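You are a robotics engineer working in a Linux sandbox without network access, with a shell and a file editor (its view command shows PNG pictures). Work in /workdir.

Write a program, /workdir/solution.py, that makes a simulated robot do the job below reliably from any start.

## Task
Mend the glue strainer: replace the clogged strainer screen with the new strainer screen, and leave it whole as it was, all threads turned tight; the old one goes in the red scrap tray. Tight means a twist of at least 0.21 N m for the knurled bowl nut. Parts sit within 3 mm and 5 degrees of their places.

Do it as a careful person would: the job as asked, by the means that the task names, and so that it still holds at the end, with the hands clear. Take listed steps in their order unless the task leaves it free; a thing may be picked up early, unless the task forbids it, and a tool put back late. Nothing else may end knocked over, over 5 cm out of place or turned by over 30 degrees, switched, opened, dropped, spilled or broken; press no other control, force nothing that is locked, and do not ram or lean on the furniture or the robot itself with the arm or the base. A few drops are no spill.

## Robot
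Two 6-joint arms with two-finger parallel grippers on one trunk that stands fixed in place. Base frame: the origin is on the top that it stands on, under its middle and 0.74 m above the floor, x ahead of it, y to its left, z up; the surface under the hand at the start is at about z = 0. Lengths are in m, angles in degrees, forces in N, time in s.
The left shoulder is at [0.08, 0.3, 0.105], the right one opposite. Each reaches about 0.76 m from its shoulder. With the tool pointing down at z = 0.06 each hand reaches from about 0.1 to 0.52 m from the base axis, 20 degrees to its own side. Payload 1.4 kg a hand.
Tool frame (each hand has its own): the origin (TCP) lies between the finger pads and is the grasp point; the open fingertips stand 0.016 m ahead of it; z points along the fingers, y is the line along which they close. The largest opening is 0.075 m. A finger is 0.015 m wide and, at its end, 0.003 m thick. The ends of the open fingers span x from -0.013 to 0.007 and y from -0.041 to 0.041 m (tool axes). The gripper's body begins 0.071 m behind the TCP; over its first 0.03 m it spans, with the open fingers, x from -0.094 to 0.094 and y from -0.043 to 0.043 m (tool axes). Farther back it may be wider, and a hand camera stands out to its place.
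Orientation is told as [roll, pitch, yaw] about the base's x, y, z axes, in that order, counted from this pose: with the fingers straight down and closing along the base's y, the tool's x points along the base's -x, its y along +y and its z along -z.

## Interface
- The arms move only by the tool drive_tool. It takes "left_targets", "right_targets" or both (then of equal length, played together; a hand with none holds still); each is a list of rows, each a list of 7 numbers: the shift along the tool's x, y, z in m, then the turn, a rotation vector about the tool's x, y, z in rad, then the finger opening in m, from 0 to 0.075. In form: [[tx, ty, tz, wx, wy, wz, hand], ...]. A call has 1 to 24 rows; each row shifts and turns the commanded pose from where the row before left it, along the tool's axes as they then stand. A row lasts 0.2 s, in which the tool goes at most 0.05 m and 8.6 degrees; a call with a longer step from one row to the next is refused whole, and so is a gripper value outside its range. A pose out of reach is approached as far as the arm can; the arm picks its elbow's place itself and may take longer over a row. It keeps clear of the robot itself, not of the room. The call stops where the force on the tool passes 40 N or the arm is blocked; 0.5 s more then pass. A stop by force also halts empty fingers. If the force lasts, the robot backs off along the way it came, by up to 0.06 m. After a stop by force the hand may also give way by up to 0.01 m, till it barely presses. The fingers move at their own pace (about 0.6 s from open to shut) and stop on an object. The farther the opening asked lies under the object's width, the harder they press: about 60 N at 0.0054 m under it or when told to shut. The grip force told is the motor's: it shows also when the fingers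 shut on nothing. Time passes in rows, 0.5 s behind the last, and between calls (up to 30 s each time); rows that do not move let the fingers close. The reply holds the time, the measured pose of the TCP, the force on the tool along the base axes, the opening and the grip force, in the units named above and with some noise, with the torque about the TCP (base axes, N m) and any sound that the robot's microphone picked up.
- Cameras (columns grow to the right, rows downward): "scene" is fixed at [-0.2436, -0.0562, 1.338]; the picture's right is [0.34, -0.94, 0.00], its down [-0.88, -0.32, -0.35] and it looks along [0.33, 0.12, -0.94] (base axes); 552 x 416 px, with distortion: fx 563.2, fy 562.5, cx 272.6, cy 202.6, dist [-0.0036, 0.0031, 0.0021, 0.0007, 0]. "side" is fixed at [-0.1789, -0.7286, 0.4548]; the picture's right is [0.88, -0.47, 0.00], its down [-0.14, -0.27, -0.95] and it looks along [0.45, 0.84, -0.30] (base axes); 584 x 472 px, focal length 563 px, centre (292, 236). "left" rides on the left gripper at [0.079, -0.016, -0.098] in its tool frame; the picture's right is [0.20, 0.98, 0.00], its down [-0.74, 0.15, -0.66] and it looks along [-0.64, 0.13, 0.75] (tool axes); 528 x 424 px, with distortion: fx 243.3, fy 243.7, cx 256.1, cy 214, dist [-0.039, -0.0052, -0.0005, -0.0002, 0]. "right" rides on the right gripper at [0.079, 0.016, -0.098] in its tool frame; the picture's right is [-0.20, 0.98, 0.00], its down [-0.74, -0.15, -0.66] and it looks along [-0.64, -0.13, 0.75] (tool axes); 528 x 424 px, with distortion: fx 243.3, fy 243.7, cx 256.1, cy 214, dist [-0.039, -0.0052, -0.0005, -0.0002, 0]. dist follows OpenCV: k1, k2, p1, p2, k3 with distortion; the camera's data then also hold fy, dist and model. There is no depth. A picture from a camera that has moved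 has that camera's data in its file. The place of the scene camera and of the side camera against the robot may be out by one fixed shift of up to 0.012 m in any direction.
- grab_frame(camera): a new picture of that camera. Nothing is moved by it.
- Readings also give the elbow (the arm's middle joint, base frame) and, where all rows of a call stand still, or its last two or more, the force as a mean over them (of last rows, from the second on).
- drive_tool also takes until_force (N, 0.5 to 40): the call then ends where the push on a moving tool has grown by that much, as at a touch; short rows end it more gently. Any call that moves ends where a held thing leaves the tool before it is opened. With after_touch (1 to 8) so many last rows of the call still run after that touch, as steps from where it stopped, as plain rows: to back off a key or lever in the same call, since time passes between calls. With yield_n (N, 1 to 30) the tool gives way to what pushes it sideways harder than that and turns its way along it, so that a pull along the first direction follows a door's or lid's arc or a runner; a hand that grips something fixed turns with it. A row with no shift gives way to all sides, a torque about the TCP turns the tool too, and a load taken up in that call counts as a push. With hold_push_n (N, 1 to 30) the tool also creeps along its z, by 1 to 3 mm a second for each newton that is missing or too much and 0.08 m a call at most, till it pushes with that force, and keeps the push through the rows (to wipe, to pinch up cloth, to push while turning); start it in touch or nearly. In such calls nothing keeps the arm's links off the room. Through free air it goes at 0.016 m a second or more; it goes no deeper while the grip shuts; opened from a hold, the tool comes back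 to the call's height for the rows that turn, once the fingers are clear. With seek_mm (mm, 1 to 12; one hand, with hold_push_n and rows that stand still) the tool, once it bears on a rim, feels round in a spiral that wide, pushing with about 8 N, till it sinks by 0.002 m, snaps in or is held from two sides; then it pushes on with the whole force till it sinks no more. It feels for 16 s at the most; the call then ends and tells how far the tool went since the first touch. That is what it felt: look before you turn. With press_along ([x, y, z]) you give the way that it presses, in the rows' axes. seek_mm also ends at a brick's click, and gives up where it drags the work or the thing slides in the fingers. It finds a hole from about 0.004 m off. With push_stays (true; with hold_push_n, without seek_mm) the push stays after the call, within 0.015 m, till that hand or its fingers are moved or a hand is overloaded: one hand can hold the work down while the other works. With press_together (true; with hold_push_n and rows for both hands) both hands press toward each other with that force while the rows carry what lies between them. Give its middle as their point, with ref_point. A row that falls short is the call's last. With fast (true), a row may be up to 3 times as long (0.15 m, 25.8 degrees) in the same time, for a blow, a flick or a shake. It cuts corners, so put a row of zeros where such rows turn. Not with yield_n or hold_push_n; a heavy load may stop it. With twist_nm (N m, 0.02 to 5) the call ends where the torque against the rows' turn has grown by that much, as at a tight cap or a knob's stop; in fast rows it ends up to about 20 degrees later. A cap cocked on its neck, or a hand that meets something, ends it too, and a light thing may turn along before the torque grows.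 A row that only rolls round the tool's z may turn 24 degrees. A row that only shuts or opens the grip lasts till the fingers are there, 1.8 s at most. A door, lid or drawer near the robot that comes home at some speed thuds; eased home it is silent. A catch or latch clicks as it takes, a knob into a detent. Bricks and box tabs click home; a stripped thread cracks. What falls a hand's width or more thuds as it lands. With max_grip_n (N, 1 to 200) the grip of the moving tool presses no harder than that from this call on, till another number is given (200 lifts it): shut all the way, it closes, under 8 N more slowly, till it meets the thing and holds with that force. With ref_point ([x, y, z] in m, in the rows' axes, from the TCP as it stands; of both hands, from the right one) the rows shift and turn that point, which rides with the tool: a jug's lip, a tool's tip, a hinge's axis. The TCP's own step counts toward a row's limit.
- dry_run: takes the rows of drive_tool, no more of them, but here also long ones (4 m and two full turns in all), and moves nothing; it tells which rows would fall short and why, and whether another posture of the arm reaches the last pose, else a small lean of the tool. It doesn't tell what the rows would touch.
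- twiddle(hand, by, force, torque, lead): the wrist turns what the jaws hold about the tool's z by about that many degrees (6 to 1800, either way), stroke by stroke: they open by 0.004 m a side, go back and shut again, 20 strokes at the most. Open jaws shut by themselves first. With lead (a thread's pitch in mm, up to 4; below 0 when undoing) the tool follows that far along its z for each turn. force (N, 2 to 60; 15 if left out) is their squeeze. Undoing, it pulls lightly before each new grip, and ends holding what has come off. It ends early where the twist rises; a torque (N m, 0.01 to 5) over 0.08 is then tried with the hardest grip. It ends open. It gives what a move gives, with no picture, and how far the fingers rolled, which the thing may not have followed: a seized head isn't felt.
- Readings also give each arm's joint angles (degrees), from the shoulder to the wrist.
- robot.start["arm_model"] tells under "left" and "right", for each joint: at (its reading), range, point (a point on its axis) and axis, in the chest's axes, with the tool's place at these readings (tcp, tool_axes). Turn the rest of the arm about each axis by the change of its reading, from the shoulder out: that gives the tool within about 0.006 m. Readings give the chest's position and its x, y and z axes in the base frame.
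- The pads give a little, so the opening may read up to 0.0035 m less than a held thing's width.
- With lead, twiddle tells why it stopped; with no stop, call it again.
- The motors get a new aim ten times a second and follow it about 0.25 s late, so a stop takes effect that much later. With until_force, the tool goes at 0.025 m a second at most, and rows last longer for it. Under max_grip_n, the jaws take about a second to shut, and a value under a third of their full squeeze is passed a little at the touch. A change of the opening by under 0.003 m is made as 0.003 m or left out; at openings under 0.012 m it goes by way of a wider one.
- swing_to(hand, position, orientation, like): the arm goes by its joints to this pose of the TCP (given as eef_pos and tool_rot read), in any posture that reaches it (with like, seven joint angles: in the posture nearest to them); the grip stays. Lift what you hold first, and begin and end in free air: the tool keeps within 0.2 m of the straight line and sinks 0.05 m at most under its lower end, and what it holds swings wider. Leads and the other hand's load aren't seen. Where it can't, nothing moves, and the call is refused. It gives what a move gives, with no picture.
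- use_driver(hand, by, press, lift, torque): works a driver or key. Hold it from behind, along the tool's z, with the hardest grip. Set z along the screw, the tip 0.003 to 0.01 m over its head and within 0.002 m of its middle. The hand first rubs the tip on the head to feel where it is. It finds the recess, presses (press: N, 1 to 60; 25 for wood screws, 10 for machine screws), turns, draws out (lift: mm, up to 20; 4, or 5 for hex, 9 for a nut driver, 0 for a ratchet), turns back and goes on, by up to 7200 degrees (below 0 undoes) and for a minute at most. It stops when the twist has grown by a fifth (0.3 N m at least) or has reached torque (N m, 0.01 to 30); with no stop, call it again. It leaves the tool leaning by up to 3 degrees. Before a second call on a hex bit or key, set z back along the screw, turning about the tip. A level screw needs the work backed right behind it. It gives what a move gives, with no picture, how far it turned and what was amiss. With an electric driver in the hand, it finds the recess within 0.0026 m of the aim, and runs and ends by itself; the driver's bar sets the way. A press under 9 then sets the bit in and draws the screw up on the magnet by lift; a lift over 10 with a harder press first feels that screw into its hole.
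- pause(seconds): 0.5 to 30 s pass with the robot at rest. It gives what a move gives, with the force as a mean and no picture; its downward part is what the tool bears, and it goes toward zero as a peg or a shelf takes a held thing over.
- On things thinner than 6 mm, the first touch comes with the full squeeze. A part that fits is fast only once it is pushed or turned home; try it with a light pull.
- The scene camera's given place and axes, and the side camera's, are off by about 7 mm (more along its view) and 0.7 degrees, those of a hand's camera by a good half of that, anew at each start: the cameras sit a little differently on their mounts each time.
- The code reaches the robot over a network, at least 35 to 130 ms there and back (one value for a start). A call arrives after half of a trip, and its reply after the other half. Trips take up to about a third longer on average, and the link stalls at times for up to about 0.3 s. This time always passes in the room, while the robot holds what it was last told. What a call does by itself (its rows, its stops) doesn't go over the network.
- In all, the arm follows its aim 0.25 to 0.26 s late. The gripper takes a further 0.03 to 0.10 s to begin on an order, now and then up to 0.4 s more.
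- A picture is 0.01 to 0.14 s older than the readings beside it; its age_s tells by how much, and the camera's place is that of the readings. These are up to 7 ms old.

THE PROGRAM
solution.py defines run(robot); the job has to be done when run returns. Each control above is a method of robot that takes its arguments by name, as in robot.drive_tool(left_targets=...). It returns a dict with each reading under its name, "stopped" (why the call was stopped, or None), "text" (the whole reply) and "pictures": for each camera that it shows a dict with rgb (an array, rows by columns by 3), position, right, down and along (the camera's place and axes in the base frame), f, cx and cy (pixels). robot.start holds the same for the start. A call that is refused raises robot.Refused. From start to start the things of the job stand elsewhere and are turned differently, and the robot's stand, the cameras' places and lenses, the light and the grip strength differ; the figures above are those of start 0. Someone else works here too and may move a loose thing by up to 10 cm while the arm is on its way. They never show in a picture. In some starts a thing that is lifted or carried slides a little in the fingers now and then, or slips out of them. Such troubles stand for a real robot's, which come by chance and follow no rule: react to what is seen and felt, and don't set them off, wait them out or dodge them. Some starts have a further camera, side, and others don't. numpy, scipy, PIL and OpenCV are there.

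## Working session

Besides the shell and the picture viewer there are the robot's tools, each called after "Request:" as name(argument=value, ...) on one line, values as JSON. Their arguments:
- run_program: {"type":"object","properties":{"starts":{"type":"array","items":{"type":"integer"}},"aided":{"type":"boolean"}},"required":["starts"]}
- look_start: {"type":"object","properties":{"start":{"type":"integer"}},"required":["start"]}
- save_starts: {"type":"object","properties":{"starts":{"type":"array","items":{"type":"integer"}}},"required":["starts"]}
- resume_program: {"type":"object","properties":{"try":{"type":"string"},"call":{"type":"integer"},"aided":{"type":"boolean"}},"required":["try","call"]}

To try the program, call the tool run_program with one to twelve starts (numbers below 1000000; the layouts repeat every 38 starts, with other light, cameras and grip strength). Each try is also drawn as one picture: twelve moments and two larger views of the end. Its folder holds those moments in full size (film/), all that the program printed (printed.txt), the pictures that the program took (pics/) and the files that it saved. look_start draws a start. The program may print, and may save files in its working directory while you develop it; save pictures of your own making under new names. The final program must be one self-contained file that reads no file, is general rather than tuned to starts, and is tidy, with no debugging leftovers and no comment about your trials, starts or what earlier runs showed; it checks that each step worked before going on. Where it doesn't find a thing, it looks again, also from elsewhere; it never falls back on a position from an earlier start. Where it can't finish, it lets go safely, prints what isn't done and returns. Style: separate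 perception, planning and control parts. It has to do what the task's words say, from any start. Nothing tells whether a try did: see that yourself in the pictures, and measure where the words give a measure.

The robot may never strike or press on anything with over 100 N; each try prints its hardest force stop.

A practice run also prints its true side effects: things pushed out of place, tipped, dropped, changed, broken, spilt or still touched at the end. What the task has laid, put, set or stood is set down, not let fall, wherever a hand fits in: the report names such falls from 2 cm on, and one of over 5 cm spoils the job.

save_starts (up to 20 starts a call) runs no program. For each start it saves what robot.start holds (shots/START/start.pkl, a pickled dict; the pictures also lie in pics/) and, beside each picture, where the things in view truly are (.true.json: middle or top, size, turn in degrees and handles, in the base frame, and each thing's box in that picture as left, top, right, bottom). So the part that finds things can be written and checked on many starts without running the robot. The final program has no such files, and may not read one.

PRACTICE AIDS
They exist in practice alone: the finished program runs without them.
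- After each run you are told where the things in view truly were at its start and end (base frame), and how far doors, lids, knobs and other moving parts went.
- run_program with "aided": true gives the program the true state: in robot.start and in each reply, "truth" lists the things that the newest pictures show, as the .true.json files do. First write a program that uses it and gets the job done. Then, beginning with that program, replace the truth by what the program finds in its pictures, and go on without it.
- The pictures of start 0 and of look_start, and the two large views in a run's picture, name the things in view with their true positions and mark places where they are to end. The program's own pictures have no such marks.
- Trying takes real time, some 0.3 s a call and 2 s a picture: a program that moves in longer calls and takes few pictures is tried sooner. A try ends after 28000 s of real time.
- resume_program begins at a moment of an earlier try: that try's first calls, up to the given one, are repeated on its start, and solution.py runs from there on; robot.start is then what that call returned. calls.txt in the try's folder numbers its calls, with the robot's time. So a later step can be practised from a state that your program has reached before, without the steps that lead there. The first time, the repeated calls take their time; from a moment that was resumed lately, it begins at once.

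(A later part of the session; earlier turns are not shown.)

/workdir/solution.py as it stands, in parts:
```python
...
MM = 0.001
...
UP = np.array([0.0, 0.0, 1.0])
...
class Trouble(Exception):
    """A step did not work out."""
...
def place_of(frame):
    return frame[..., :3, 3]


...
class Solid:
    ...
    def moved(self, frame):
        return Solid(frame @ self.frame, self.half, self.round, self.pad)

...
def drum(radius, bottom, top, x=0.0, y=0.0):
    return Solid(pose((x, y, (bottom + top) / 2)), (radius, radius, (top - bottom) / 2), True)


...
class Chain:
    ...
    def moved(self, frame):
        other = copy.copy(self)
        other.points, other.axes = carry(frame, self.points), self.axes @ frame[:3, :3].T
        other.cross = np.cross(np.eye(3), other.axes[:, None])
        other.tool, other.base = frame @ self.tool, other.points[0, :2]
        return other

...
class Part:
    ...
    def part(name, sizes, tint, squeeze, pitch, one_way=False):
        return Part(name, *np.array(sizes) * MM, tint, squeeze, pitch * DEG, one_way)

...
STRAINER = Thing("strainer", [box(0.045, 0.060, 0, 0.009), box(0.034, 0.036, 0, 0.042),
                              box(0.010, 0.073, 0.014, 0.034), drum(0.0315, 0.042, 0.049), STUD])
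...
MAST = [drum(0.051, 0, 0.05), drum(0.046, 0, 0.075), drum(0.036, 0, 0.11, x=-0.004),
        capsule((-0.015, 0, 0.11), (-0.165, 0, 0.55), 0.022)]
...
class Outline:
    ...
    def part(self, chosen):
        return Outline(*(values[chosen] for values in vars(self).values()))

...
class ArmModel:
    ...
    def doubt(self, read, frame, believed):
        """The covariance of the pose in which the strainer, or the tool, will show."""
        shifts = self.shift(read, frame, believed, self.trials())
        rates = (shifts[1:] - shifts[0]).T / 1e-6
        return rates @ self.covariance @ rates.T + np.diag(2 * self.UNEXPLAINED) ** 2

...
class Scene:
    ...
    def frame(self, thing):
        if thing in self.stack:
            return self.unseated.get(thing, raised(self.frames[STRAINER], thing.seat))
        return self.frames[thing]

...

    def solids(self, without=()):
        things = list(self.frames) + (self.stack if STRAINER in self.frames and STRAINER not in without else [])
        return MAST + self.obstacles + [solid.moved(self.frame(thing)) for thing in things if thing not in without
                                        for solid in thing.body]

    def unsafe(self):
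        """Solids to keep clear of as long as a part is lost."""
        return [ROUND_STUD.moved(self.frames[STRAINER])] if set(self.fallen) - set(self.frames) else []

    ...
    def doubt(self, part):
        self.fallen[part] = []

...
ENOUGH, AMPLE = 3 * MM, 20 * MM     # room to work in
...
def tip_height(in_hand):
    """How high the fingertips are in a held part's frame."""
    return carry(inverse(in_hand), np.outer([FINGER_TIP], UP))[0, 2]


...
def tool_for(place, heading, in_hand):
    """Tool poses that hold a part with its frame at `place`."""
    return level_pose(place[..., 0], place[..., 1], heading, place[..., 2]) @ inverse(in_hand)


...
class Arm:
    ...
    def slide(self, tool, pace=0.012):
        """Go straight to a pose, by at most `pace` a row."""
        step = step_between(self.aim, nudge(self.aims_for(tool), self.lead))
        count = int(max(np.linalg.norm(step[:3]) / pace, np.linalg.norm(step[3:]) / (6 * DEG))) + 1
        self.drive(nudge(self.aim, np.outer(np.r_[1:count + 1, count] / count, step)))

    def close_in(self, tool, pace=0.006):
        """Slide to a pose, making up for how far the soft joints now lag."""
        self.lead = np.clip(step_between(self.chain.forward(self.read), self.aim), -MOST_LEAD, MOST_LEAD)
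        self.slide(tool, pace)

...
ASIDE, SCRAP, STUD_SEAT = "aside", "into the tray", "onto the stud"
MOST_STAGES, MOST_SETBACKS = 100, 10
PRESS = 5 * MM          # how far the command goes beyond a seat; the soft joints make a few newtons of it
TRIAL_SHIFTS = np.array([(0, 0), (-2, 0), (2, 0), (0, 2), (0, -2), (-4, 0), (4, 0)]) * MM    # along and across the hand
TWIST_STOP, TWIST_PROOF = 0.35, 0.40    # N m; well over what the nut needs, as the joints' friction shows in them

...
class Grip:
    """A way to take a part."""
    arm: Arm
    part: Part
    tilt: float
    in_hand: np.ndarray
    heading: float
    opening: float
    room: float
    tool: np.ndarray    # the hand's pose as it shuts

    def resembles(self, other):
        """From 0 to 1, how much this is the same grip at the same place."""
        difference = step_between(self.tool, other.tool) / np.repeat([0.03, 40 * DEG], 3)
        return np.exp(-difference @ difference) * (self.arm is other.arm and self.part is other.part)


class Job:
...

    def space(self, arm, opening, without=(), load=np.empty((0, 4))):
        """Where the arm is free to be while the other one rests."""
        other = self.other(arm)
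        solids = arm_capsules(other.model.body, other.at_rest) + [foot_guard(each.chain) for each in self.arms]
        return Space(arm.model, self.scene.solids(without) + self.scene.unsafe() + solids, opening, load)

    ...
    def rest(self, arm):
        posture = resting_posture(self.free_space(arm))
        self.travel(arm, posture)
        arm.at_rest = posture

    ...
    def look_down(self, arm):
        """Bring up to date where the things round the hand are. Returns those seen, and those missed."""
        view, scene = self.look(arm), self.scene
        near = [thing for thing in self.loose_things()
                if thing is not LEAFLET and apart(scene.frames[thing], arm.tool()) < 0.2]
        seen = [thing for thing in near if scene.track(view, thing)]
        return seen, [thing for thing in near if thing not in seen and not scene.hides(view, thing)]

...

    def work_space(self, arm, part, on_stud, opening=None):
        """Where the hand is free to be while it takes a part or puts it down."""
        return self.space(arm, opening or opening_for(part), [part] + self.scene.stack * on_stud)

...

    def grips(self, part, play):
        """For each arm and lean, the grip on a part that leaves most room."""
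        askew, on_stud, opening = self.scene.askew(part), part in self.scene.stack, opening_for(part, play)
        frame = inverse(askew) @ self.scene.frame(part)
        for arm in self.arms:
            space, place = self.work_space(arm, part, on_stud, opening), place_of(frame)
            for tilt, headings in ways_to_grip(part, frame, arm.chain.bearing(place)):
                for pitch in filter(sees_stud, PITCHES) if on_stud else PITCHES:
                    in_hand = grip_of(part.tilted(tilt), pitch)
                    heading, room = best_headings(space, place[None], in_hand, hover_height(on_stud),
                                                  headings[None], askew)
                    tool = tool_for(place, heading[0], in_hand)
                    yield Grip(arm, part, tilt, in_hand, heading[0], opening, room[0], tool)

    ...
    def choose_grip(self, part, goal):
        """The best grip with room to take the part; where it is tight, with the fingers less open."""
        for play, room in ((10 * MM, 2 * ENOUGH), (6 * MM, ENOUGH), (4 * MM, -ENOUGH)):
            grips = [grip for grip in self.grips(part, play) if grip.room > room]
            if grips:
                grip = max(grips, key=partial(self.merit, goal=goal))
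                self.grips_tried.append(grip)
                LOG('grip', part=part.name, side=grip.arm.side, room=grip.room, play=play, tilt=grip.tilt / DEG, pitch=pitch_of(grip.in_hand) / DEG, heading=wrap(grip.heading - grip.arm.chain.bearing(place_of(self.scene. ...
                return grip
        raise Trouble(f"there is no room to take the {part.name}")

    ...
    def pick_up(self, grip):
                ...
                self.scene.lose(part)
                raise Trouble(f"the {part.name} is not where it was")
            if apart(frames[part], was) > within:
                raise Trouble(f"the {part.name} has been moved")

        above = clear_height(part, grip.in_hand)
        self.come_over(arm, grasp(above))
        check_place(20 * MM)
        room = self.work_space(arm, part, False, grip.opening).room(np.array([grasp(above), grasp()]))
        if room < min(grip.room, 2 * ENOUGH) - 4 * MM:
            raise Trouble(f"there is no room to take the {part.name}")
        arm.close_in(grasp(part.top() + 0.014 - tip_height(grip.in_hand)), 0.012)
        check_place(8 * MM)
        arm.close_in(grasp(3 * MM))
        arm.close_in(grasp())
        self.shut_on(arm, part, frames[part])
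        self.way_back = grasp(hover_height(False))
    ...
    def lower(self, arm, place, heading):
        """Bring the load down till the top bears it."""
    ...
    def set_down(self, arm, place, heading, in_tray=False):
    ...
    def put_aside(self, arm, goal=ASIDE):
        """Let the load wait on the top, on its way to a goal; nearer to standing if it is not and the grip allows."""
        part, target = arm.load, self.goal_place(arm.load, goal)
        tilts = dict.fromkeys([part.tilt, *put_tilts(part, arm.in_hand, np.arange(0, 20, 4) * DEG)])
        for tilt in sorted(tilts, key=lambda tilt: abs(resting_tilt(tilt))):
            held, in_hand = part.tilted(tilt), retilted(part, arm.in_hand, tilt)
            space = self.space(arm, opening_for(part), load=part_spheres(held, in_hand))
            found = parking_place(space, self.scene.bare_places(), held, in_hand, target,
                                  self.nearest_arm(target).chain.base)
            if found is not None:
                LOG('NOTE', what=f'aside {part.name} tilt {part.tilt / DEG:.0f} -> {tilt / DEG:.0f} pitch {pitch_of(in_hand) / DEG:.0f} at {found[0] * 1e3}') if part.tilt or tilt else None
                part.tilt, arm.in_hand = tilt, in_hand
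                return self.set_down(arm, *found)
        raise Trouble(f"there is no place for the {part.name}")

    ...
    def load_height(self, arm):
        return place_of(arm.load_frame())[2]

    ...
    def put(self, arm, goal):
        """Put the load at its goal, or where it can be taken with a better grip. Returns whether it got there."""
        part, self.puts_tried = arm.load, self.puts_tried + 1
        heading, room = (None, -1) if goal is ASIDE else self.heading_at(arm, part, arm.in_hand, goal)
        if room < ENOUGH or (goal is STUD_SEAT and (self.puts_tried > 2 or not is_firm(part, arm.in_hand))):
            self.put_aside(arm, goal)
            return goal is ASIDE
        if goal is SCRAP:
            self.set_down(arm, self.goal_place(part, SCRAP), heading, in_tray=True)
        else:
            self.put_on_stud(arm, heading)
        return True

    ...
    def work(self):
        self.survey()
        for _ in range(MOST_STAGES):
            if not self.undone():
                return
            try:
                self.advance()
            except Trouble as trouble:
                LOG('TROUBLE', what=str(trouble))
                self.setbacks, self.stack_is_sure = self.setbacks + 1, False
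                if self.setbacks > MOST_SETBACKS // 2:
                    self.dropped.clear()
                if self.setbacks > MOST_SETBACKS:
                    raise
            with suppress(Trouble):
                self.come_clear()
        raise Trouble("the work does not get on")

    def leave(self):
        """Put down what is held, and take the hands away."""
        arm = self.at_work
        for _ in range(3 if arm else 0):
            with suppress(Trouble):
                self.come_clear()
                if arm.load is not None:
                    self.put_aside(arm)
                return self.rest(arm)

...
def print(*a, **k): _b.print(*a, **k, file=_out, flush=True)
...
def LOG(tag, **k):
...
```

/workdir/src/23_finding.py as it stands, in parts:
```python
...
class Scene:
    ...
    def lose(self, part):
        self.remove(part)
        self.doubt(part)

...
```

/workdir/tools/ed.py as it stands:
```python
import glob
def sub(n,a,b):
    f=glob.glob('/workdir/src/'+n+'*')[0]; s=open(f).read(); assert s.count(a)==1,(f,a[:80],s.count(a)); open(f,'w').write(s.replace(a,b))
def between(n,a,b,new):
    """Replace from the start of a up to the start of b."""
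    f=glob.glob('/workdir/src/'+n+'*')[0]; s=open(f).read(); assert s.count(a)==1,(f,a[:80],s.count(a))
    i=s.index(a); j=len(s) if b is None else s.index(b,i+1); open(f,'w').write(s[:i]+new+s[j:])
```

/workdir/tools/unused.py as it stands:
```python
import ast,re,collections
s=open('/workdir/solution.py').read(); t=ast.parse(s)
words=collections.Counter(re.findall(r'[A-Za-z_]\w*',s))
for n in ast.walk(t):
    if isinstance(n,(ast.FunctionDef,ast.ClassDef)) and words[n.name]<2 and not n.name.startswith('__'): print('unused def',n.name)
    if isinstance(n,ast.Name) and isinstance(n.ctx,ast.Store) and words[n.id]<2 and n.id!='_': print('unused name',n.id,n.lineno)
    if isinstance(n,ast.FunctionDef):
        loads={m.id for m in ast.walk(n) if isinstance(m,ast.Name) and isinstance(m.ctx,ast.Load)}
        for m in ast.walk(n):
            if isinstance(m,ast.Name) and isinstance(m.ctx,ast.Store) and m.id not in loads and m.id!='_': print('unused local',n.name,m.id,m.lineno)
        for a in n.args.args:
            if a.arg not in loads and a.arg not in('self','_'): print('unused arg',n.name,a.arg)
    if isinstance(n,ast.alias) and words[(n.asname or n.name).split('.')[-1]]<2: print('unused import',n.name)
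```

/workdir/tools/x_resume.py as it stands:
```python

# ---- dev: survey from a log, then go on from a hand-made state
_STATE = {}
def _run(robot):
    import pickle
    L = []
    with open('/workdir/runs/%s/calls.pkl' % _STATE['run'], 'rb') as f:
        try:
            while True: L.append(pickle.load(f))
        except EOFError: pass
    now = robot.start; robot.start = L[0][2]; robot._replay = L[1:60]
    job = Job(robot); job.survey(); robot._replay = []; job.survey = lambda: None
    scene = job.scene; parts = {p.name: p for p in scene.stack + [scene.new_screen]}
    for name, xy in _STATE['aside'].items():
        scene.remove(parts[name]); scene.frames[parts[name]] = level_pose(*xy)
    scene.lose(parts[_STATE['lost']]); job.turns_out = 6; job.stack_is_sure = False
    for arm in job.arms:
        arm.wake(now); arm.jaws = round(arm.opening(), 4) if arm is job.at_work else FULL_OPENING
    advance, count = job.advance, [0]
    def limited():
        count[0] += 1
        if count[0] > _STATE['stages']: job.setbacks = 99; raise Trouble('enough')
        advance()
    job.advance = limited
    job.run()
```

```bash
cd /workdir && sed -n 436,490p src/50_task.py; sed -n 150,343p src/10_geometry.py
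```

```text
        arm.close_in(grasp())
        self.shut_on(arm, part, frames[part])
        self.way_back = grasp(hover_height(False))
        self.scene.remove(part)
        self.back_out(arm)
        self.look(arm)

    # ---- letting go

    def let_go(self, arm):
        arm.set_jaws(opening_for(arm.load))
        arm.load = None

    def lower(self, arm, place, heading):
        """Bring the load down till the top bears it."""
        def holding(height):
            return tool_for(place + height * UP, heading, arm.in_hand)

        arm.close_in(holding(10 * MM), 0.012)
        arm.close_in(holding(-PRESS), 0.004)
        for deeper in (2, 3, 4):
            if self.load_height(arm) < place[2] - (deeper - 2) * PRESS - 2 * MM:
                arm.slide(holding(-deeper * PRESS), 0.004)
        LOG('down', arm=arm)
        if not -3 * PRESS < self.load_height(arm) - place[2] < 9 * MM:
            self.scene.obstacles.append(drum(0.03, 0, 0.02, *place[:2]))
            raise Trouble(f"the {arm.load.name} finds no level place to rest on")

    def set_down(self, arm, place, heading, in_tray=False):
        part, scene = arm.load, self.scene
        self.come_over(arm, tool_for(place + (hover_height(False) - place[2]) * UP, heading, arm.in_hand))
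        seen, _ = self.look_down(arm)
        if in_tray:
            if TRAY not in seen:
                self.way_back = None
                self.find(TRAY, arm.tool())
            if TRAY not in seen or np.linalg.norm(self.goal_place(part, SCRAP) - place) > 0.02:
                raise Trouble("the tray is not where it was")
            place = self.goal_place(part, SCRAP)
        space = self.space(arm, opening_for(part), load=part_spheres(part, arm.in_hand))
        if space.room(tool_for(place, heading, arm.in_hand)[None]) < (0 if in_tray else ENOUGH):
            raise Trouble("the place is not free")
        self.lower(arm, place, heading)
        scene.frames[part] = level_pose(*arm.load_frame()[:2, 3], heading, place[2])
        self.let_go(arm)
        self.way_back = raised(arm.tool(), clear_height(part, arm.in_hand))
        tipped, part.tilt = part.tilt != STANDING, resting_tilt(part.tilt)
        self.back_out(arm)
        if part in self.look_down(arm)[1] or tipped:
            scene.doubt(part)

    def put_aside(self, arm, goal=ASIDE):
        """Let the load wait on the top, on its way to a goal; nearer to standing if it is not and the grip allows."""
        part, target = arm.load, self.goal_place(arm.load, goal)
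        tilts = dict.fromkeys([part.tilt, *put_tilts(part, arm.in_hand, np.arange(0, 20, 4) * DEG)])

    def links(self, q):
        """How each link has moved from the model's posture: (..., 6, 4, 4)."""
        angle = (q - self.zero)[..., None, None]
        axes = np.eye(3) + np.sin(angle) * self.cross + (1 - np.cos(angle)) * (self.cross @ self.cross)
        moves = pose(self.points - (axes @ self.points[..., None])[..., 0], axes)
        for i in range(1, 6):
            moves[..., i, :, :] = moves[..., i - 1, :, :] @ moves[..., i, :, :]
        return moves

    def forward(self, q):
        return self.links(q)[..., 5, :, :] @ self.tool

    def skeleton(self, q):
        """The tool's pose and a point and the direction of each joint's axis."""
        moves = self.links(q)
        points = carry(moves, self.points[:, None])[..., 0, :]
        axes = (moves[..., :3, :3] @ self.axes[..., None])[..., 0]
        return moves[..., 5, :, :] @ self.tool, points, axes

    def bearing(self, place):
        """The direction in which a place lies from this arm's foot."""
        return np.arctan2(place[..., 1] - self.base[1], place[..., 0] - self.base[0])

    def solve(self, goal, seed=None):
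        """Joint angles for tool poses, with the elbow up; NaN where there are none."""
        q = np.zeros(goal.shape[:-2] + (6,))
        if seed is None:
            q[...] = np.array([0, 10, 100, 60, 90, 0]) * DEG
            q[..., 0] = self.bearing(place_of(goal)) * self.axes[0, 2]
        else:
            q[...] = seed
        for _ in range(20):
            tool, points, axes = self.skeleton(q)
            miss = step_between(tool, goal) * [1, 1, 1, 0.2, 0.2, 0.2]
            if np.abs(miss).max() < 1e-6:
                break
            rates = np.concatenate([np.cross(axes, place_of(tool)[..., None, :] - points), 0.2 * axes], -1)
            normal = rates @ np.swapaxes(rates, -1, -2) + 1e-5 * np.eye(6)
            change = np.linalg.solve(normal, rates @ miss[..., None])[..., 0]
            q += change / np.maximum(1, np.abs(change).max(-1, keepdims=True) / 0.5)
        q[np.abs(miss).max(-1) > 1e-4] = np.nan
        return q

    def levers(self, q):
        """The lever with which the hand's weight turns each joint."""
        tool, points, axes = self.skeleton(q)
        middle = carry(tool, np.array([[-0.044, 0, -0.12]]))
        return (axes * np.cross(middle - points, -UP)).sum(-1)


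@dataclass(eq=False)
class Thing:
    """Something that stands on the top. Its frame lies in its underside."""
    name: str
    body: list          # solids in that frame


STANDING, LYING, FLIPPED = 0.0, np.pi / 2, np.pi       # tilts of a part about its frame's y


@dataclass(eq=False)
class Part:
    """A round part of the strainer. Its frame is level and lies under its middle, however it is tilted."""
    name: str
    radius: float
    height: float
    hole: float         # radius of the hole in its top
    hub: float          # height of a narrower lower end
    seat: float         # height of its underside in the whole strainer
    entry: float        # height of its underside from which on it has to be well centred
    reach: float        # height above its underside down to which the fingertips go
    tint: str           # how it stands out, see TINTS
    squeeze: float      # grip force, N
    pitch: float        # the hand's lean that suits it best
    one_way: bool       # whether its two ends differ
    tilt: float = STANDING

    def is_clear(self):
        return self.tint == "glassy"

    def is_flat(self):
        return self.height < 2 * self.radius

    def lies(self):
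        return abs(np.sin(self.tilt)) > abs(np.cos(self.tilt))

    def top(self):
        return abs(np.cos(self.tilt)) * self.height + abs(np.sin(self.tilt)) * 2 * self.radius

    def tilted(self, tilt):
        return replace(self, tilt=tilt)

    def shape(self):
        """Where its underside and its axis are in its frame."""
        axes = turn([0, self.tilt, 0])
        return pose(self.top() / 2 * UP - self.height / 2 * axes[:, 2], axes)

    @property
    def body(self):
        return [drum(self.radius, 0, self.height).moved(self.shape())]


def strainer_parts():
    """The parts on the stud from the bottom up, and the new screen."""
    def part(name, sizes, tint, squeeze, pitch, one_way=False):
        return Part(name, *np.array(sizes) * MM, tint, squeeze, pitch * DEG, one_way)

    stack = [part("clogged screen", (17.4, 62, 13.4, 0, 42, 50, 34), "brass", 25, 20),
             part("retainer", (18.4, 11, 4.8, 0, 104, 144, 1.5), "blue", 35, 10),
             part("bowl", (27.6, 82, 4.8, 0, 42, 66, 50), "glassy", 25, 25, one_way=True),
             part("collar", (12.35, 9, 4.8, 0, 124, 144, 1.5), "red", 35, 10),
             part("nut", (15.9, 18, 4.1, 5, 133, 144, 3), "brass", 60, 10, one_way=True)]
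    return stack, part("new screen", (17.4, 62, 13.4, 0, 42, 50, 34), "any", 25, 20)


HUB_RADIUS = 8.3 * MM
BOWL_WALL, BOWL_TOP, BOWL_PLAY = 2.5 * MM, 6 * MM, 7.7 * MM      # the play is that round the screen
STUD_RADIUS, STUD_TOP = 4 * MM, 143.4 * MM
THREAD_PITCH, THREAD_TURNS = 1.25 * MM, 6
STUD = drum(STUD_RADIUS, 0.042, STUD_TOP)
ROUND_STUD = drum(0.035, 0.042, 0.15)       # where a lost part may be caught
STRAINER = Thing("strainer", [box(0.045, 0.060, 0, 0.009), box(0.034, 0.036, 0, 0.042),
                              box(0.010, 0.073, 0.014, 0.034), drum(0.0315, 0.042, 0.049), STUD])

TRAY_HALF, TRAY_FLOOR, TRAY_HEIGHT = (0.065, 0.055), 0.004, 0.030
TRAY = Thing("scrap tray", [wall for side in (-1, 1) for wall in (
    box(2 * MM, TRAY_HALF[1], 0, TRAY_HEIGHT, x=side * (TRAY_HALF[0] - 2 * MM)),
    box(TRAY_HALF[0], 2 * MM, 0, TRAY_HEIGHT, y=side * (TRAY_HALF[1] - 2 * MM)))])

# The leaflet's frame lies in the middle of its front edge, x pointing to its back.
LEAFLET_HALF_WIDTH, LEAFLET_LENGTH = 0.21, 0.306
LEAFLET_BOARD = pose(axes=turn([0, 30 * DEG, 0]))
LEAFLET = Thing("leaflet", [box(0.004, LEAFLET_HALF_WIDTH, 0, LEAFLET_LENGTH, x=0.004).moved(LEAFLET_BOARD),
                            box(0.097, LEAFLET_HALF_WIDTH, 0, 0.006, x=0.097),
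                            box(0.020, 0.175, 0, 0.19, x=0.13)])

BENCH = np.array([(-0.23, 0.42), (-0.62, 0.62)])    # how far the top reaches from the strainer, in x and y

MAST = [drum(0.051, 0, 0.05), drum(0.046, 0, 0.075), drum(0.036, 0, 0.11, x=-0.004),
        capsule((-0.015, 0, 0.11), (-0.165, 0, 0.55), 0.022)]

FINGER_TIP = 16 * MM
FULL_OPENING = 0.075


def hand_spheres(side, opening):
    """Rows of (x, y, z, radius) in the tool frame that cover the gripper and its camera."""
    spheres = []
    for z, back, radius in [(14, -5, 2), (8, -8, 2.5), (0, -15, 3), (-10, -24, 4), (-22, -35, 6),
                            (-36, -50, 9), (-52, -80, 12)]:
        front = 8 - radius
        for x in np.linspace(back, front, int((front - back) / (2 * radius + 6)) + 2):
            spheres += [(x, s * (opening / MM / 2 + radius), z, radius) for s in (-1, 1)]
    spheres += [(x, y, -90, 21) for x in (-74, -44, -13) for y in (-26, 0, 26)]
    spheres += [(-44, 0, z, 35) for z in (-125, -160, -195)] + [(-80, 0, -122, 22)]
    spheres += [(x, 0, -133 + x / 5, 9) for x in (0, 16, 32, 48, 64)]
    spheres += [(84, -16 if side == "left" else 16, -109, 19)]
    return np.array(spheres) * MM


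def part_spheres(part, in_hand):
    """Rows of (x, y, z, radius) in the tool frame that cover a held part."""
    size = min(part.height / 2, part.radius / 2)
    heights = np.linspace(size, part.height - size, int(part.height / size / 2))
    centres = [((part.radius - size) * np.cos(a), (part.radius - size) * np.sin(a), z)
               for a in np.arange(8) * np.pi / 4 for z in heights]
    return np.c_[carry(in_hand @ part.shape(), np.array(centres)), np.full(len(centres), size)]


def foot_plate(chain):
    return box(0.038, 0.102, 0, 0.008, *chain.base)


def foot_guard(chain):
    """What the robot keeps its hands out of, round an arm's foot."""
    x, y = chain.base
    return capsule((x, y - 0.062, 0.025), (x, y + 0.062, 0.025), 0.060)


def arm_capsules(chain, q, whole=True):
    """An arm as an obstacle; without `whole`, just what its own hand can run into."""
    tool, points, _ = chain.skeleton(q)
    solids = [capsule([*chain.base, 0], points[0], 0.045), capsule(points[0], points[1], 0.045),
              capsule(points[1], points[2], 0.04)]
    if whole:
        hand = carry(tool, np.array([(-44, 0, -195), (-44, 0, -70), (-20, -45, -55), (-20, 45, -55),
                                     (0, -38, 5), (0, 38, 5), (0, 0, -130), (84, 0, -109)]) * MM)
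        solids += [capsule(points[2], points[3], 0.07), capsule(points[3], points[4], 0.055),
                   capsule(hand[0], hand[1], 0.06), capsule(hand[2], hand[4], 0.03),
                   capsule(hand[3], hand[5], 0.03), capsule(hand[6], hand[7], 0.035)]
    return solids
```

```bash
cd /workdir && cat tools/devlog.py tools/devhook.py | head -150; cat tools/redo.py; cat /tmp/q2.py; cat /tmp/pc.py; cat /tmp/m3.py
```

```text
import builtins as _b, pickle as _pk
_out = open('out.txt', 'w')
def print(*a, **k): _b.print(*a, **k, file=_out, flush=True)
class _Rec:
    """Logs every call; can replay the first calls of an earlier log."""
    def __init__(s, robot, replay=None):
        s._r = robot; s.Refused = robot.Refused; s.start = robot.start; s._f = open('calls.pkl', 'wb'); s._replay = []
        if replay:
            L = []
            with open(replay[0], 'rb') as f:
                try:
                    while True: L.append(_pk.load(f))
                except EOFError: pass
            s.start = L[0][2]; s._replay = L[1:replay[1] + 1]
        s.n = 0; s.t = 0; s.truth = {}; s._note(('start', {}, s.start))
    def _note(s, e):
        _pk.dump(e, s._f); s._f.flush()
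        if isinstance(e[2], dict):
            s.t = e[2].get('t', s.t)
            for t in e[2].get('truth', []): s.truth[t['name']] = t
    def __getattr__(s, name):
        def call(**kw):
            s.n += 1
            if s._replay:
                e = s._replay.pop(0); assert e[0] == name, ('replay diverged', s.n, e[0], name); r = e[2]
            else:
                try: r = getattr(s._r, name)(**kw)
                except s.Refused as x: r = str(x)
            s._note((name, kw, r))
            if isinstance(r, str): raise s.Refused(r)
            return r
        return call


import time as _time
np.set_printoptions(precision=1, suppress=True, linewidth=220)
_R = [None]; _HOOK = [None]; _T0 = _time.process_time()
_NAMES = {'nut': 'knurled bowl nut', 'collar': 'red sealing collar', 'bowl': 'clear strainer bowl', 'retainer': 'blue screen retainer',
          'clogged screen': 'clogged strainer screen', 'new screen': 'new strainer screen', 'scrap tray': 'red scrap tray'}
def _true(name):
    t = _R[0].truth.get(_NAMES.get(name))
    return '%s y%.0f t%.0f' % (np.array(t['centre']) * 1e3, t['yaw'], t['tilt']) if t else None
def LOG(tag, **k):
    if _HOOK[0]: _HOOK[0](tag, k)
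    r = _R[0]; out = []
    if tag == 'sight':
        b = k['best']
        if b.frame is None: return
        out = [k['thing'], 'tilt %.0f yaw %.0f' % (getattr(b.thing, 'tilt', 0) / DEG, yaw_of(b.frame) / DEG), 'n', k['n'], 'at', place_of(b.frame) * 1e3, 'col %.2f sight %.2f match %.2f merit %.2f' % (b.colour, b.in_sight, b.matched, b.merit())]
    elif tag == 'held':
        b = k['best']; out = [b.thing.name, 'step', step_between(k['before'], b.frame) / np.repeat([MM, DEG], 3), 'col %.2f match %.2f' % (b.colour, b.matched)]
    elif tag == 'strainer':
        f = k['fit']; tip = lambda F: carry(F, np.array([[0, 0, .14]]))[0]
        out = ['sight %.2f match %.2f' % (f.in_sight, f.matched), 'tip', (tip(f.frame) - tip(k['expected'])) * 1e3]
    elif tag == 'DROP':
        out = [k['part'].name, 'tool', place_of(k['arm'].tool()) * 1e3]
        for wait in (0, 1.0, 3.0):
            if wait: r.pause(seconds=wait)
            r.truth.pop(_NAMES[k['part'].name], None)
            for cam in [c for c in ('scene', 'side') if c in r.start['pictures']]: r.grab_frame(camera=cam)
            out += ['|', _true(k['part'].name)]
    elif tag == 'travel': out = [k['arm'].side, len(k['route']), k['route'][-1] / DEG, k['margin']]
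    else:
        for n, v in k.items():
            if n == 'arm':
                out += ['tool', place_of(v.tool()) * 1e3, 'lag', step_between(v.aim, v.chain.forward(v.read))[[0, 1, 2, 5]] / [MM, MM, MM, DEG], 'F', v.value('force'), 'M', np.round(v.value('torque'), 2).tolist(), 'op', v.opening()]
                if v.load is not None:
                    F = v.load_frame(); out += ['| load', carry(F, np.array([[0, 0, v.load.top() / 2]]))[0] * 1e3, 'tilt', F[:2, 2] / DEG, 'true', _true(v.load.name)]
            elif n not in ('view', 'job'): out += [n, np.round(v, 4) if isinstance(v, float) else v]
    print('%3d %5.1f %3.0f %s' % (r.n, r.t, _time.process_time() - _T0, tag), *out)
_run = run
def run(robot):
    _R[0] = _Rec(robot, globals().get('REPLAY'))
    try: _run(_R[0])
    except Exception:
        import traceback; print(traceback.format_exc()); _b.print('CRASH', traceback.format_exc()[-300:])
    _b.print(*[l[:90] for l in open('out.txt').read().splitlines() if l.startswith(('Done', 'Stopped'))], '| troubles', open('out.txt').read().count('TROUBLE'))
"""Views of an unlogged try, with the calibration of a logged try of the same start."""
from cen import *
import cen
def job_for(run):
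    L=calls(run)
    class R:
        class Refused(Exception): pass
        start=L[0][2]; n=0; pic=None
        def __getattr__(s,name):
            def call(**kw):
                if s.pic: return {'pictures':{kw['camera']:s.pic}}
                s.n+=1; assert L[s.n][0]==name; return L[s.n][2]
            return call
    job=Job(R()); job.survey(); return job
def view_of(job,run,n,opening=0.075):
    f=glob.glob(f'/workdir/runs/{run}/pics/{n:03d}_*.png')[0]; p=json.load(open(f[:-3]+'json')); p['rgb']=cv2.imread(f)[:,:,::-1]
    cam=f[:-4].split('_')[-1]; job.robot.pic=p
    if cam not in SIDES: return job.cameras.fixed(cam)
    arm=[a for a in job.arms if a.side==cam][0]; arm.reading=dict(arm.reading); arm.reading[cam+'_opening']=opening
    return job.cameras.hand(arm)
def draw(v,outline,im=None,col=(255,255,0)):
    im=np.ascontiguousarray(v.rgb.astype(np.uint8)) if im is None else im
    for (x,y),w in zip(v.pixels(outline.points),outline.weight[:,0]):
        if w>0 and 0<=x<im.shape[1]-1 and 0<=y<im.shape[0]-1: im[int(round(y)),int(round(x))]=col
    return im
import sys; sys.path.insert(0,'/workdir/tools')
from redo import *
job=job_for('036_start142'); sc=job.scene; nut=sc.stack.pop(); sc.doubt(nut); sc.remove(sc.new_screen)
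print('leaflet',place_of(sc.frames[LEAFLET])*1e3,yaw_of(sc.frames[LEAFLET])/DEG)
for n in (151,153,155):
    v=view_of(job,'035_start142',n)
    S=sc.sightings(v,nut,lambda g:grid_round(level_pose(0.375,-0.043),0.03,0.003,sc.search_area(g)[3]))
    print(n,[(round(s.thing.tilt/DEG),None if s.frame is None else (place_of(s.frame)[:2]*1e3).round().tolist()+[round(yaw_of(s.frame)/DEG)],round(float(s.merit()),2)) for s in S[:2]])
nut.tilt=LYING; sc.frames[nut]=level_pose(0.375,-0.043,29*DEG); print('local',place_of(inverse(sc.frames[LEAFLET])@sc.frames[nut])*1e3)
for yaw in (29,119):
    sc.frames[nut]=level_pose(0.375,-0.043,yaw*DEG); print(yaw,max(g.room for g in job.grips(nut,4*MM))*1e3)
import glob,os,sys
d=sys.argv[1]; lo=int(sys.argv[2])
pics=[os.path.basename(p) for p in sorted(glob.glob(f'/workdir/runs/{d}/pics/*.png'))]
pics=[p for p in pics if not p.startswith('000')]
g=[c for c in (l.split() for l in open(f'/workdir/runs/{d}/calls.txt')) if c[3]=='grab_frame']
print(' '.join(f'{p[:5]}@{c[0]}' for p,c in zip(pics,g) if int(c[0])>=lo))
import sys,glob,cv2,numpy as np,json
d=sys.argv[1]; ims=[]
for n in sys.argv[2:]:
    f=glob.glob(f'/workdir/runs/{d}/pics/{int(n):03d}_*.png')[0]
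    im=cv2.resize(cv2.imread(f),(330,265)); cv2.putText(im,n,(5,20),0,0.7,(0,255,255),2); ims.append(im)
while len(ims)%4: ims.append(0*ims[0])
cv2.imwrite('/workdir/view/m.png',np.vstack([np.hstack(ims[i:i+4]) for i in range(0,len(ims),4)]))
```

```bash
cd /workdir && sed -n 70,135p src/10_geometry.py
```

```text
def step_between(start, end):
    """The nudge that takes start to end."""
    change = end[..., :3, :3] @ np.swapaxes(start[..., :3, :3], -1, -2)
    return np.concatenate([place_of(end) - place_of(start), turn_vector(change)], -1)


def raised(frame, height):
    return pose(place_of(frame) + np.multiply.outer(height, UP), frame[..., :3, :3])


def squared_up(axes):
    """The rotation matrix nearest to three rounded axes, given as rows."""
    u, _, vt = np.linalg.svd(np.transpose(axes))
    return u @ vt


@dataclass
class Solid:
    """A box, or a cylinder along its z, grown all round by `pad`."""
    frame: np.ndarray
    half: tuple
    round: bool = False
    pad: float = 0.0

    def moved(self, frame):
        return Solid(frame @ self.frame, self.half, self.round, self.pad)

    def distance(self, points):
        local = np.abs((points - place_of(self.frame)) @ self.frame[:3, :3])
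        if self.round:
            local = np.stack([np.hypot(local[..., 0], local[..., 1]), local[..., 2]], -1)
        beyond = local - (self.half[1:] if self.round else self.half)
        outside = np.sqrt((np.maximum(beyond, 0) ** 2).sum(-1))
        return outside + np.minimum(beyond.max(-1), 0) - self.pad

    def corners(self):
        """Points whose convex hull is about the solid."""
        x, y, z = np.add(self.half, self.pad)
        if self.round:
            rim = [(x * np.cos(a), x * np.sin(a)) for a in np.arange(24) * np.pi / 12]
        else:
            rim = [(x, y), (-x, y), (-x, -y), (x, -y)]
        return carry(self.frame, np.array([(*xy, h) for xy in rim for h in (-z, z)]))


def box(half_x, half_y, bottom, top, x=0.0, y=0.0):
    return Solid(pose((x, y, (bottom + top) / 2)), (half_x, half_y, (top - bottom) / 2))


def drum(radius, bottom, top, x=0.0, y=0.0):
    return Solid(pose((x, y, (bottom + top) / 2)), (radius, radius, (top - bottom) / 2), True)


def capsule(start, end, radius):
    span = np.subtract(end, start)
    axes = Rotation.align_vectors([unit(span)], [UP])[0].as_matrix()
    return Solid(pose(np.add(start, end) / 2, axes), (0, 0, np.linalg.norm(span) / 2), True, radius)


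class Chain:
    """The six joints of an arm as its motors know them."""
    JOINTS = [0, 1, 3, 4, 5, 6]

    def __init__(self, start, side):
        model, chest = start["arm_model"][side], np.array(start["chest position"])
```

```bash
cd /workdir && cp -r src old/src_036 && cat > /tmp/e1.py <<'EOF'
import sys; sys.path.insert(0,'/workdir/tools')
from ed import *
# c: last-resort grips
sub('23','''    def solids(self, without=()):
        things = list(self.frames) + (self.stack if STRAINER in self.frames and STRAINER not in without else [])
        return MAST + self.obstacles + [solid.moved(self.frame(thing)) for thing in things if thing not in without
                                        for solid in thing.body]
''','''    def solids(self, without=(), give=0.0):
        """What stands in the way; the loose things are made smaller by how far they may give."""
        things = list(self.frames) + (self.stack if STRAINER in self.frames and STRAINER not in without else [])
        gives = {thing: give * (thing in self.frames and thing is not STRAINER) for thing in things}
        return MAST + self.obstacles + [replace(solid, pad=solid.pad - gives[thing]).moved(self.frame(thing))
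                                        for thing in things if thing not in without for solid in thing.body]
''')
sub('50','''TWIST_STOP, TWIST_PROOF''','''# Ever tighter ways to take a part: the open fingers' play, the least room, and how far loose things beside it may give.
TIGHTER = np.array([(10, 6, 0), (6, 3, 0), (4, -3, 0), (4, -3, 3), (4, -3, 7)]) * MM
TWIST_STOP, TWIST_PROOF''')
sub('50','''    opening: float
    room: float
''','''    opening: float
    give: float
    room: float
''')
sub('50','''    def space(self, arm, opening, without=(), load=np.empty((0, 4))):''','''    def space(self, arm, opening, without=(), load=np.empty((0, 4)), give=0.0):''')
sub('50','''self.scene.solids(without) + self.scene.unsafe() + solids''','''self.scene.solids(without, give) + self.scene.unsafe() + solids''')
sub('50','''    def work_space(self, arm, part, on_stud, opening=None):''','''    def work_space(self, arm, part, on_stud, opening=None, give=0.0):''')
sub('50','''[part] + self.scene.stack * on_stud)''','''[part] + self.scene.stack * on_stud, give=give)''')
sub('50','''    def grips(self, part, play):''','''    def grips(self, part, play, give):''')
sub('50','''self.work_space(arm, part, on_stud, opening), place_of(frame)''','''self.work_space(arm, part, on_stud, opening, give), place_of(frame)''')
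sub('50','''heading[0], opening, room[0], tool)''','''heading[0], opening, give, room[0], tool)''')
sub('50','''        """The best grip with room to take the part; where it is tight, with the fingers less open."""
        for play, room in ((10 * MM, 2 * ENOUGH), (6 * MM, ENOUGH), (4 * MM, -ENOUGH)):
            grips = [grip for grip in self.grips(part, play) if grip.room > room]
''','''        """The best grip with room to take the part; where it is tight, with less room and the fingers less open."""
        for play, room, give in TIGHTER:
            grips = [grip for grip in self.grips(part, play, give) if grip.room > room]
''')
sub('50','''room=grip.room, play=play,''','''room=grip.room, play=play, give=give,''')
sub('50','''self.work_space(arm, part, False, grip.opening).room''','''self.work_space(arm, part, False, grip.opening, grip.give).room''')
# b: lowering
between('50','''    def lower(self, arm, place, heading):''','''    def set_down(''','''    def lower(self, arm, place, heading):
        """Bring the load down till something bears it. Returns how far above the place that is."""
        def holding(height):
            return tool_for(place + height * UP, heading, arm.in_hand)

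        arm.close_in(holding(10 * MM), 0.012)
        arm.close_in(holding(-PRESS), 0.004)
        for depth in np.arange(PRESS, max(tip_height(arm.in_hand), 4 * PRESS), PRESS):
            if self.load_height(arm) < place[2] - depth + 3 * MM:
                arm.slide(holding(-depth - PRESS), 0.004)
        LOG('down', arm=arm)
        return self.load_height(arm) - place[2]

''')
sub('50','''        self.lower(arm, place, heading)
''','''        miss = self.lower(arm, place, heading)
        if miss > 9 * MM and self.puts_tried <= MOST_PUTS:
            scene.obstacles.append(drum(0.03, 0, 0.02, *place[:2]))
            raise Trouble(f"the {part.name} finds no level place to rest on")
''')
sub('50','''        if part in self.look_down(arm)[1] or tipped:''','''        if part in self.look_down(arm)[1] or tipped or abs(miss) > 9 * MM:''')
sub('50','''MOST_STAGES, MOST_SETBACKS = 100, 10''','''MOST_STAGES, MOST_SETBACKS, MOST_PUTS = 100, 10, 2''')
sub('50','''(self.puts_tried > 2 or not is_firm''','''(self.puts_tried > MOST_PUTS or not is_firm''')
# a: doubt after righting
sub('50','''                part.tilt, arm.in_hand = tilt, in_hand
                return self.set_down(arm, *found)
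''','''                unsure = self.puts_tried > MOST_PUTS or (part.one_way and tilt != part.tilt)
                part.tilt, arm.in_hand = tilt, in_hand
                self.set_down(arm, *found)
                if unsure:
                    self.scene.doubt(part)
                return
''')
sub('50','''        for _ in range(3 if arm else 0):''','''        for _ in range(MOST_PUTS + 2 if arm else 0):''')
sub('50','''                    self.put_aside(arm)
                return self.rest(arm)''','''                    self.put(arm, ASIDE)
                return self.rest(arm)''')
# d: tell of setbacks
sub('50','''                LOG('TROUBLE', what=str(trouble))
''','''                LOG('TROUBLE', what=str(trouble))
                print(f"Setback: {trouble}.")
''')
EOF
python /tmp/e1.py && sed -i '/except Trouble as trouble/d' build.py && python build.py final && python tools/unused.py; awk 'length>120' solution.py; cat build.py; cat tools/brief.py
```

```text
2562 lines
import sys,glob,re
mode=sys.argv[1]
s='\n\n\n'.join(open(f).read().strip('\n') for f in sorted(glob.glob('/workdir/src/*.py')))+'\n'
if mode=='final':
    s=re.sub(r'^ *LOG\(.*\n','',s,flags=re.M)
    assert 'LOG' not in s and '_true' not in s
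else:
    s+=open('/workdir/tools/devlog.py').read()+open('/workdir/tools/devhook.py').read()
    for a in sys.argv[2:]:
        if re.fullmatch(r'[\w]+:\d+',a): r,n=a.split(':'); s+=f"REPLAY=({glob.glob('/workdir/runs/'+r+'*')[0]+'/calls.pkl'!r},{n})\n"
        elif '=' in a: s+=a+'\n'
        else: s+=open(a).read()
open('/workdir/solution.py','w').write(s); compile(s,'solution.py','exec'); print(len(s.splitlines()),'lines')
"""One line per trouble of the given runs; with a second argument only for those that stopped or had other troubles."""
import sys,glob,re
for d in sorted(glob.glob('/workdir/runs/'+sys.argv[1]+'_*'),key=lambda d:int(re.findall(r'\d+',d)[-1])):
    L=open(d+'/out.txt').read().splitlines(); step=''; out=[]; last=None
    done=any(l.startswith('Done') for l in L)
    for l in L:
        if ' STEP ' in l: step=l.split('STEP part')[1].replace(' goal','')
        if 'INJECTED' in l: continue
        if re.search('TROUBLE|DROP|NOTE|Error',l):
            if ' DROP ' in l: l=l.split('|')[0]+'->'+l.split('|')[-1]
            w=l.split(None,3); t=w[3].replace('TROUBLE what ','!! ').replace('NOTE what ','').replace('; the commanded pose is now the measured one','')
            t=re.sub(r'(\d)\.\d*(?=[ \]])',r'\1',t); t=re.sub(r'\[ +','[',re.sub(' +',' ',t))
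            if t!=last and (not done or len(sys.argv)<3 or t.startswith(('!!','DROP'))): out.append('   %s %s%s'%(w[0],t[:150],' <'+step if t.startswith('!!') else ''))
            last=t
    print('==',d.split('/')[-1],'Done' if done else [l[:90] for l in L if l.startswith('Stopped')],L[-1][:10] if not L[-1].startswith('Done') else L[-2][:10]); print(*out,sep='\n') if out else None
```

```bash
cd /workdir && python /tmp/pc.py 035_start142 300; sed -n '325,345p' runs/035_start142/calls.txt | cut -c1-170; echo; python /tmp/pc.py 035_start151 225 | cut -c1-700; sed -n '232,246p' runs/035_start151/calls.txt | cut -c1-170; grep -n "down\|STEP" runs/036_start142/out.txt | cut -c1-260 | head -30; grep -n "down" runs/036_start151/out.txt | cut -c1-260 | head
```

```text
338_l@300 340_l@302 346_l@307 349_s@310 352_l@313 354_l@315 359_l@320 361_l@322 364_l@325 369_l@330 372_s@333 374_l@335 376_l@337 377_s@338 379_l@340 381_l@342 382_s@343 384_l@345 386_l@347 387_s@348 389_l@350 391_l@352 392_s@353 394_l@355 396_l@357 397_s@358 399_l@360 401_l@362 402_s@363 404_l@365 406_l@367 407_s@368 409_l@370 411_l@372 412_s@373 414_l@375 416_l@377 417_s@378 419_l@380 421_l@382 422_s@383
325 580.9 s grab_frame
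326 582.0 s drive_tool
327 583.0 s drive_tool
328 584.7 s drive_tool
329 586.3 s drive_tool
330 586.3 s grab_frame
331 587.4 s drive_tool
332 588.7 s drive_tool
333 588.8 s grab_frame
334 590.8 s drive_tool
335 590.9 s grab_frame
336 593.8 s drive_tool
337 593.8 s grab_frame
338 594.2 s grab_frame
339 596.1 s drive_tool
340 596.1 s grab_frame
341 600.8 s drive_tool
342 600.9 s grab_frame
343 601.4 s grab_frame
344 603.2 s drive_tool
345 603.3 s grab_frame

262_l@227 265_s@230 268_l@233 270_l@235 279_l@243 281_l@245 283_s@247 284_s@248 286_l@250 289_l@252 291_l@254 293_l@256 295_l@258 298_l@261 299_s@262 303_l@266 305_l@268 310_l@273 313_l@275 318_l@280 319_s@281 322_l@284 324_l@286 329_l@291 331_l@293 336_l@298 338_l@300 344_l@305 347_l@308 349_l@310 354_l@315 363_l@323 371_l@331 380_l@339 388_l@347 397_l@356 407_l@365 415_l@373 424_l@381 432_l@389 441_l@397
232 420.9 s drive_tool
233 421.0 s grab_frame
234 422.4 s drive_tool
235 422.4 s grab_frame
236 424.8 s drive_tool
237 425.8 s drive_tool
238 427.3 s drive_tool
239 430.2 s drive_tool
240 431.1 s drive_tool
241 432.1 s drive_tool
242 437.4 s drive_tool
243 437.5 s grab_frame
244 440.8 s drive_tool
245 440.8 s grab_frame
246 446.4 s drive_tool
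32: 25  41.0   9 STEP part nut aside
59: 91 215.3  10 STEP part nut aside
65: 95 223.3  11 down tool [294.8  42.8  19.5] lag [ 0.7  0.7  6.3 -0. ] F [ 1.2 -1.3  3.8] M [0.12, 0.07, -0.06] op 0.0303 | load [295.8  39.9   8.7] tilt [-0.3  0.1] true [297.  38.   9.] y-21 t1
69: 98 226.6  11 STEP part collar aside
82:108 236.8  12 STEP part collar aside
88:112 245.2  13 down tool [308.7 220.3  17.5] lag [ 2.   0.4  6.6 -0.1] F [-0.1  0.1  5.5] M [-0.08, 0.05, 0.0] op 0.0235 | load [310.7 220.1   4.2] tilt [ 0.2 -0. ] true [314. 217.   5.] y-41 t0
93:115 248.5  14 STEP part bowl aside
107:127 264.4  15 STEP part bowl aside
112:131 273.4  16 down tool [413.5 264.8  66.4] lag [-0.4 -1.1  4.5 -0.4] F [-1.7  0.9  1.2] M [0.01, 0.05, -0.08] op 0.0541 | load [416.  264.5  39.2] tilt [-0.3  0.2] true [420. 262.  41.] y-33 t0
116:134 276.1  16 STEP part retainer aside
132:145 290.0  17 STEP part retainer aside
137:149 299.7  18 down tool [323.9 338.4  17.4] lag [ 1.  -0.1  6.2 -0.1] F [1.4 1.2 6.8] M [-0.06, 0.03, -0.02] op 0.0357 | load [325.1 340.    3.8] tilt [-0.  -0.1] true [329. 337.   6.] y16 t0
142:152 303.4  18 STEP part clogged screen into the tray
158:164 321.1  20 STEP part clogged screen into the tray
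163:168 328.2  20 down tool [ 180.2 -118.    55.8] lag [2.5 1.2 6.7 0.4] F [ 1.4 -2.5  5.4] M [0.1, 0.02, 0.01] op 0.0337 | load [ 180.  -121.    34.1] tilt [-0.2  0.1] true [ 180. -120.   35.] y-129 t0
168:171 330.9  20 STEP part new screen onto the stud
190:182 345.7  23 STEP part new screen onto the stud
206:196 363.5  24 STEP part retainer onto the stud
224:203 374.9  26 STEP part retainer onto the stud
236:207 381.9  26 STEP part retainer onto the stud
256:218 395.1  28 STEP part retainer onto the stud
269:230 411.2  28 STEP part bowl onto the stud
285:241 426.1  30 STEP part bowl onto the stud
301:256 446.5  32 STEP part collar onto the stud
318:267 461.8  33 STEP part collar onto the stud
331:279 474.9  34 STEP part nut onto the stud
347:290 488.3  35 STEP part nut onto the stud
360:303 505.9  36 STEP part None
70:115 242.4  11 down tool [157.5  -9.6  20.3] lag [2.5 0.3 5.2 0.1] F [ 2.3 -1.8  6.9] M [0.07, 0.16, -0.04] op 0.0306 | load [159.  -12.7   8.7] tilt [-0.2  0.4] true [161. -11.   9.] y44 t0
93:132 264.9  14 down tool [309.2 379.5  17.7] lag [1.  1.8 8.9 0.7] F [-1.2  0.   4.8] M [0.08, 0.04, 0.04] op 0.0238 | load [310.5 380.4   3.8] tilt [-0.2 -0.1] true [310. 380.   5.] y-17 t0
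115:150 294.4  16 down tool [245.8 483.3  66.2] lag [-1.9  0.9  8.3  0.5] F [-1.1  0.6  5.6] M [-0.18, 0.02, -0.08] op 0.0544 | load [250.2 484.4  40.5] tilt [-0.3 -0.1] true [250. 485.  41.] y-41 t0
138:167 321.3  18 down tool [414.8 364.7  18.9] lag [0.8 0.4 6.7 0.3] F [ 1.4 -0.5  2.3] M [-0.04, 0.06, 0.02] op 0.036 | load [415.8 365.3   5.9] tilt [-0.1 -0. ] true [416. 365.   6.] y-36 t1
165:187 351.2  20 down tool [ 196.2 -161.9   56.4] lag [4.2 0.2 8.9 0.6] F [ 1.  -3.2  4. ] M [0.17, 0.0, 0.02] op 0.0338 | load [ 199.3 -164.7   36.5] tilt [-0.2  0.7] true [ 202. -163.   35.] y-110 t1
```

```bash
cd /workdir && python - <<'EOF'
s=open('tools/x_resume.py').read()
s=s.replace("""    scene.lose(parts[_STATE['lost']])""","""    if 'stack' in _STATE:
        scene.stack[:] = [parts[n] for n in _STATE['stack']]
        for p in scene.stack: scene.frames.pop(p, None)
    scene.lose(parts[_STATE['lost']])""")
open('tools/x_resume.py','w').write(s)
EOF
python build.py dev tools/x_resume.py "_STATE.update(run='036_start142',aside={'clogged screen':(0.18,-0.121,0.0,0.004)},stack=['new screen','retainer','bowl','collar'],lost='nut',stages=12)"; grep -n "def level_pose" -A4 src/10_geometry.py
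```

```text
2694 lines
36:def level_pose(x, y, yaw=0.0, z=0.0):
37-    """Poses of things that stand upright."""
38-    x, y, yaw, z = np.broadcast_arrays(x, y, yaw, z)
39-    return pose(np.stack([x, y, z], -1), turn(yaw[..., None] * UP))
40-
```

Request:
resume_program(try="035_start142", call=333, aided=true)

```text
start 142: the program ran to its end; ended at 926 s after 160 calls; force stops 0; side effects: none; picture: runs/037_start142/film.png
truly, at the start (base frame, m): new strainer screen middle [0.188, 0.149, 0.031], turned 156.0 degrees; blue screen retainer middle [0.17, 0.05, 0.11], turned -90.0 degrees; clear strainer bowl middle [0.17, 0.05, 0.083], turned -90.0 degrees; red sealing collar middle [0.17, 0.05, 0.128], turned -90.0 degrees; knurled bowl nut middle [0.17, 0.05, 0.142], turned -90.0 degrees; clogged strainer screen middle [0.17, 0.05, 0.073], turned -90.0 degrees; red scrap tray inside top [0.178, -0.116, 0.004], turned -44.0 degrees; leaflet middle [0.48, -0.044, 0.133], turned -85.0 degrees; red scrap tray middle [0.178, -0.116, 0.015], turned -44.0 degrees; ink cartridge middle [0.77, -0.1, 0.098], turned -90.0 degrees; ink cartridge middle [0.77, -0.05, 0.098], turned -90.0 degrees
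truly, at the end (base frame, m): new strainer screen middle [0.17, 0.05, 0.073], turned -160.0 degrees; blue screen retainer middle [0.17, 0.05, 0.11], turned -90.0 degrees; clear strainer bowl middle [0.17, 0.05, 0.083], turned -93.0 degrees; red sealing collar middle [0.17, 0.05, 0.129], turned -111.0 degrees; knurled bowl nut middle [0.17, 0.05, 0.142], turned -122.0 degrees; clogged strainer screen middle [0.178, -0.118, 0.035], turned -129.0 degrees; red scrap tray inside top [0.178, -0.116, 0.004], turned -44.0 degrees; red scrap tray middle [0.178, -0.116, 0.015], turned -44.0 degrees
Done: the strainer has its new screen and is tight; the old screen is in the tray. | troubles 0
```

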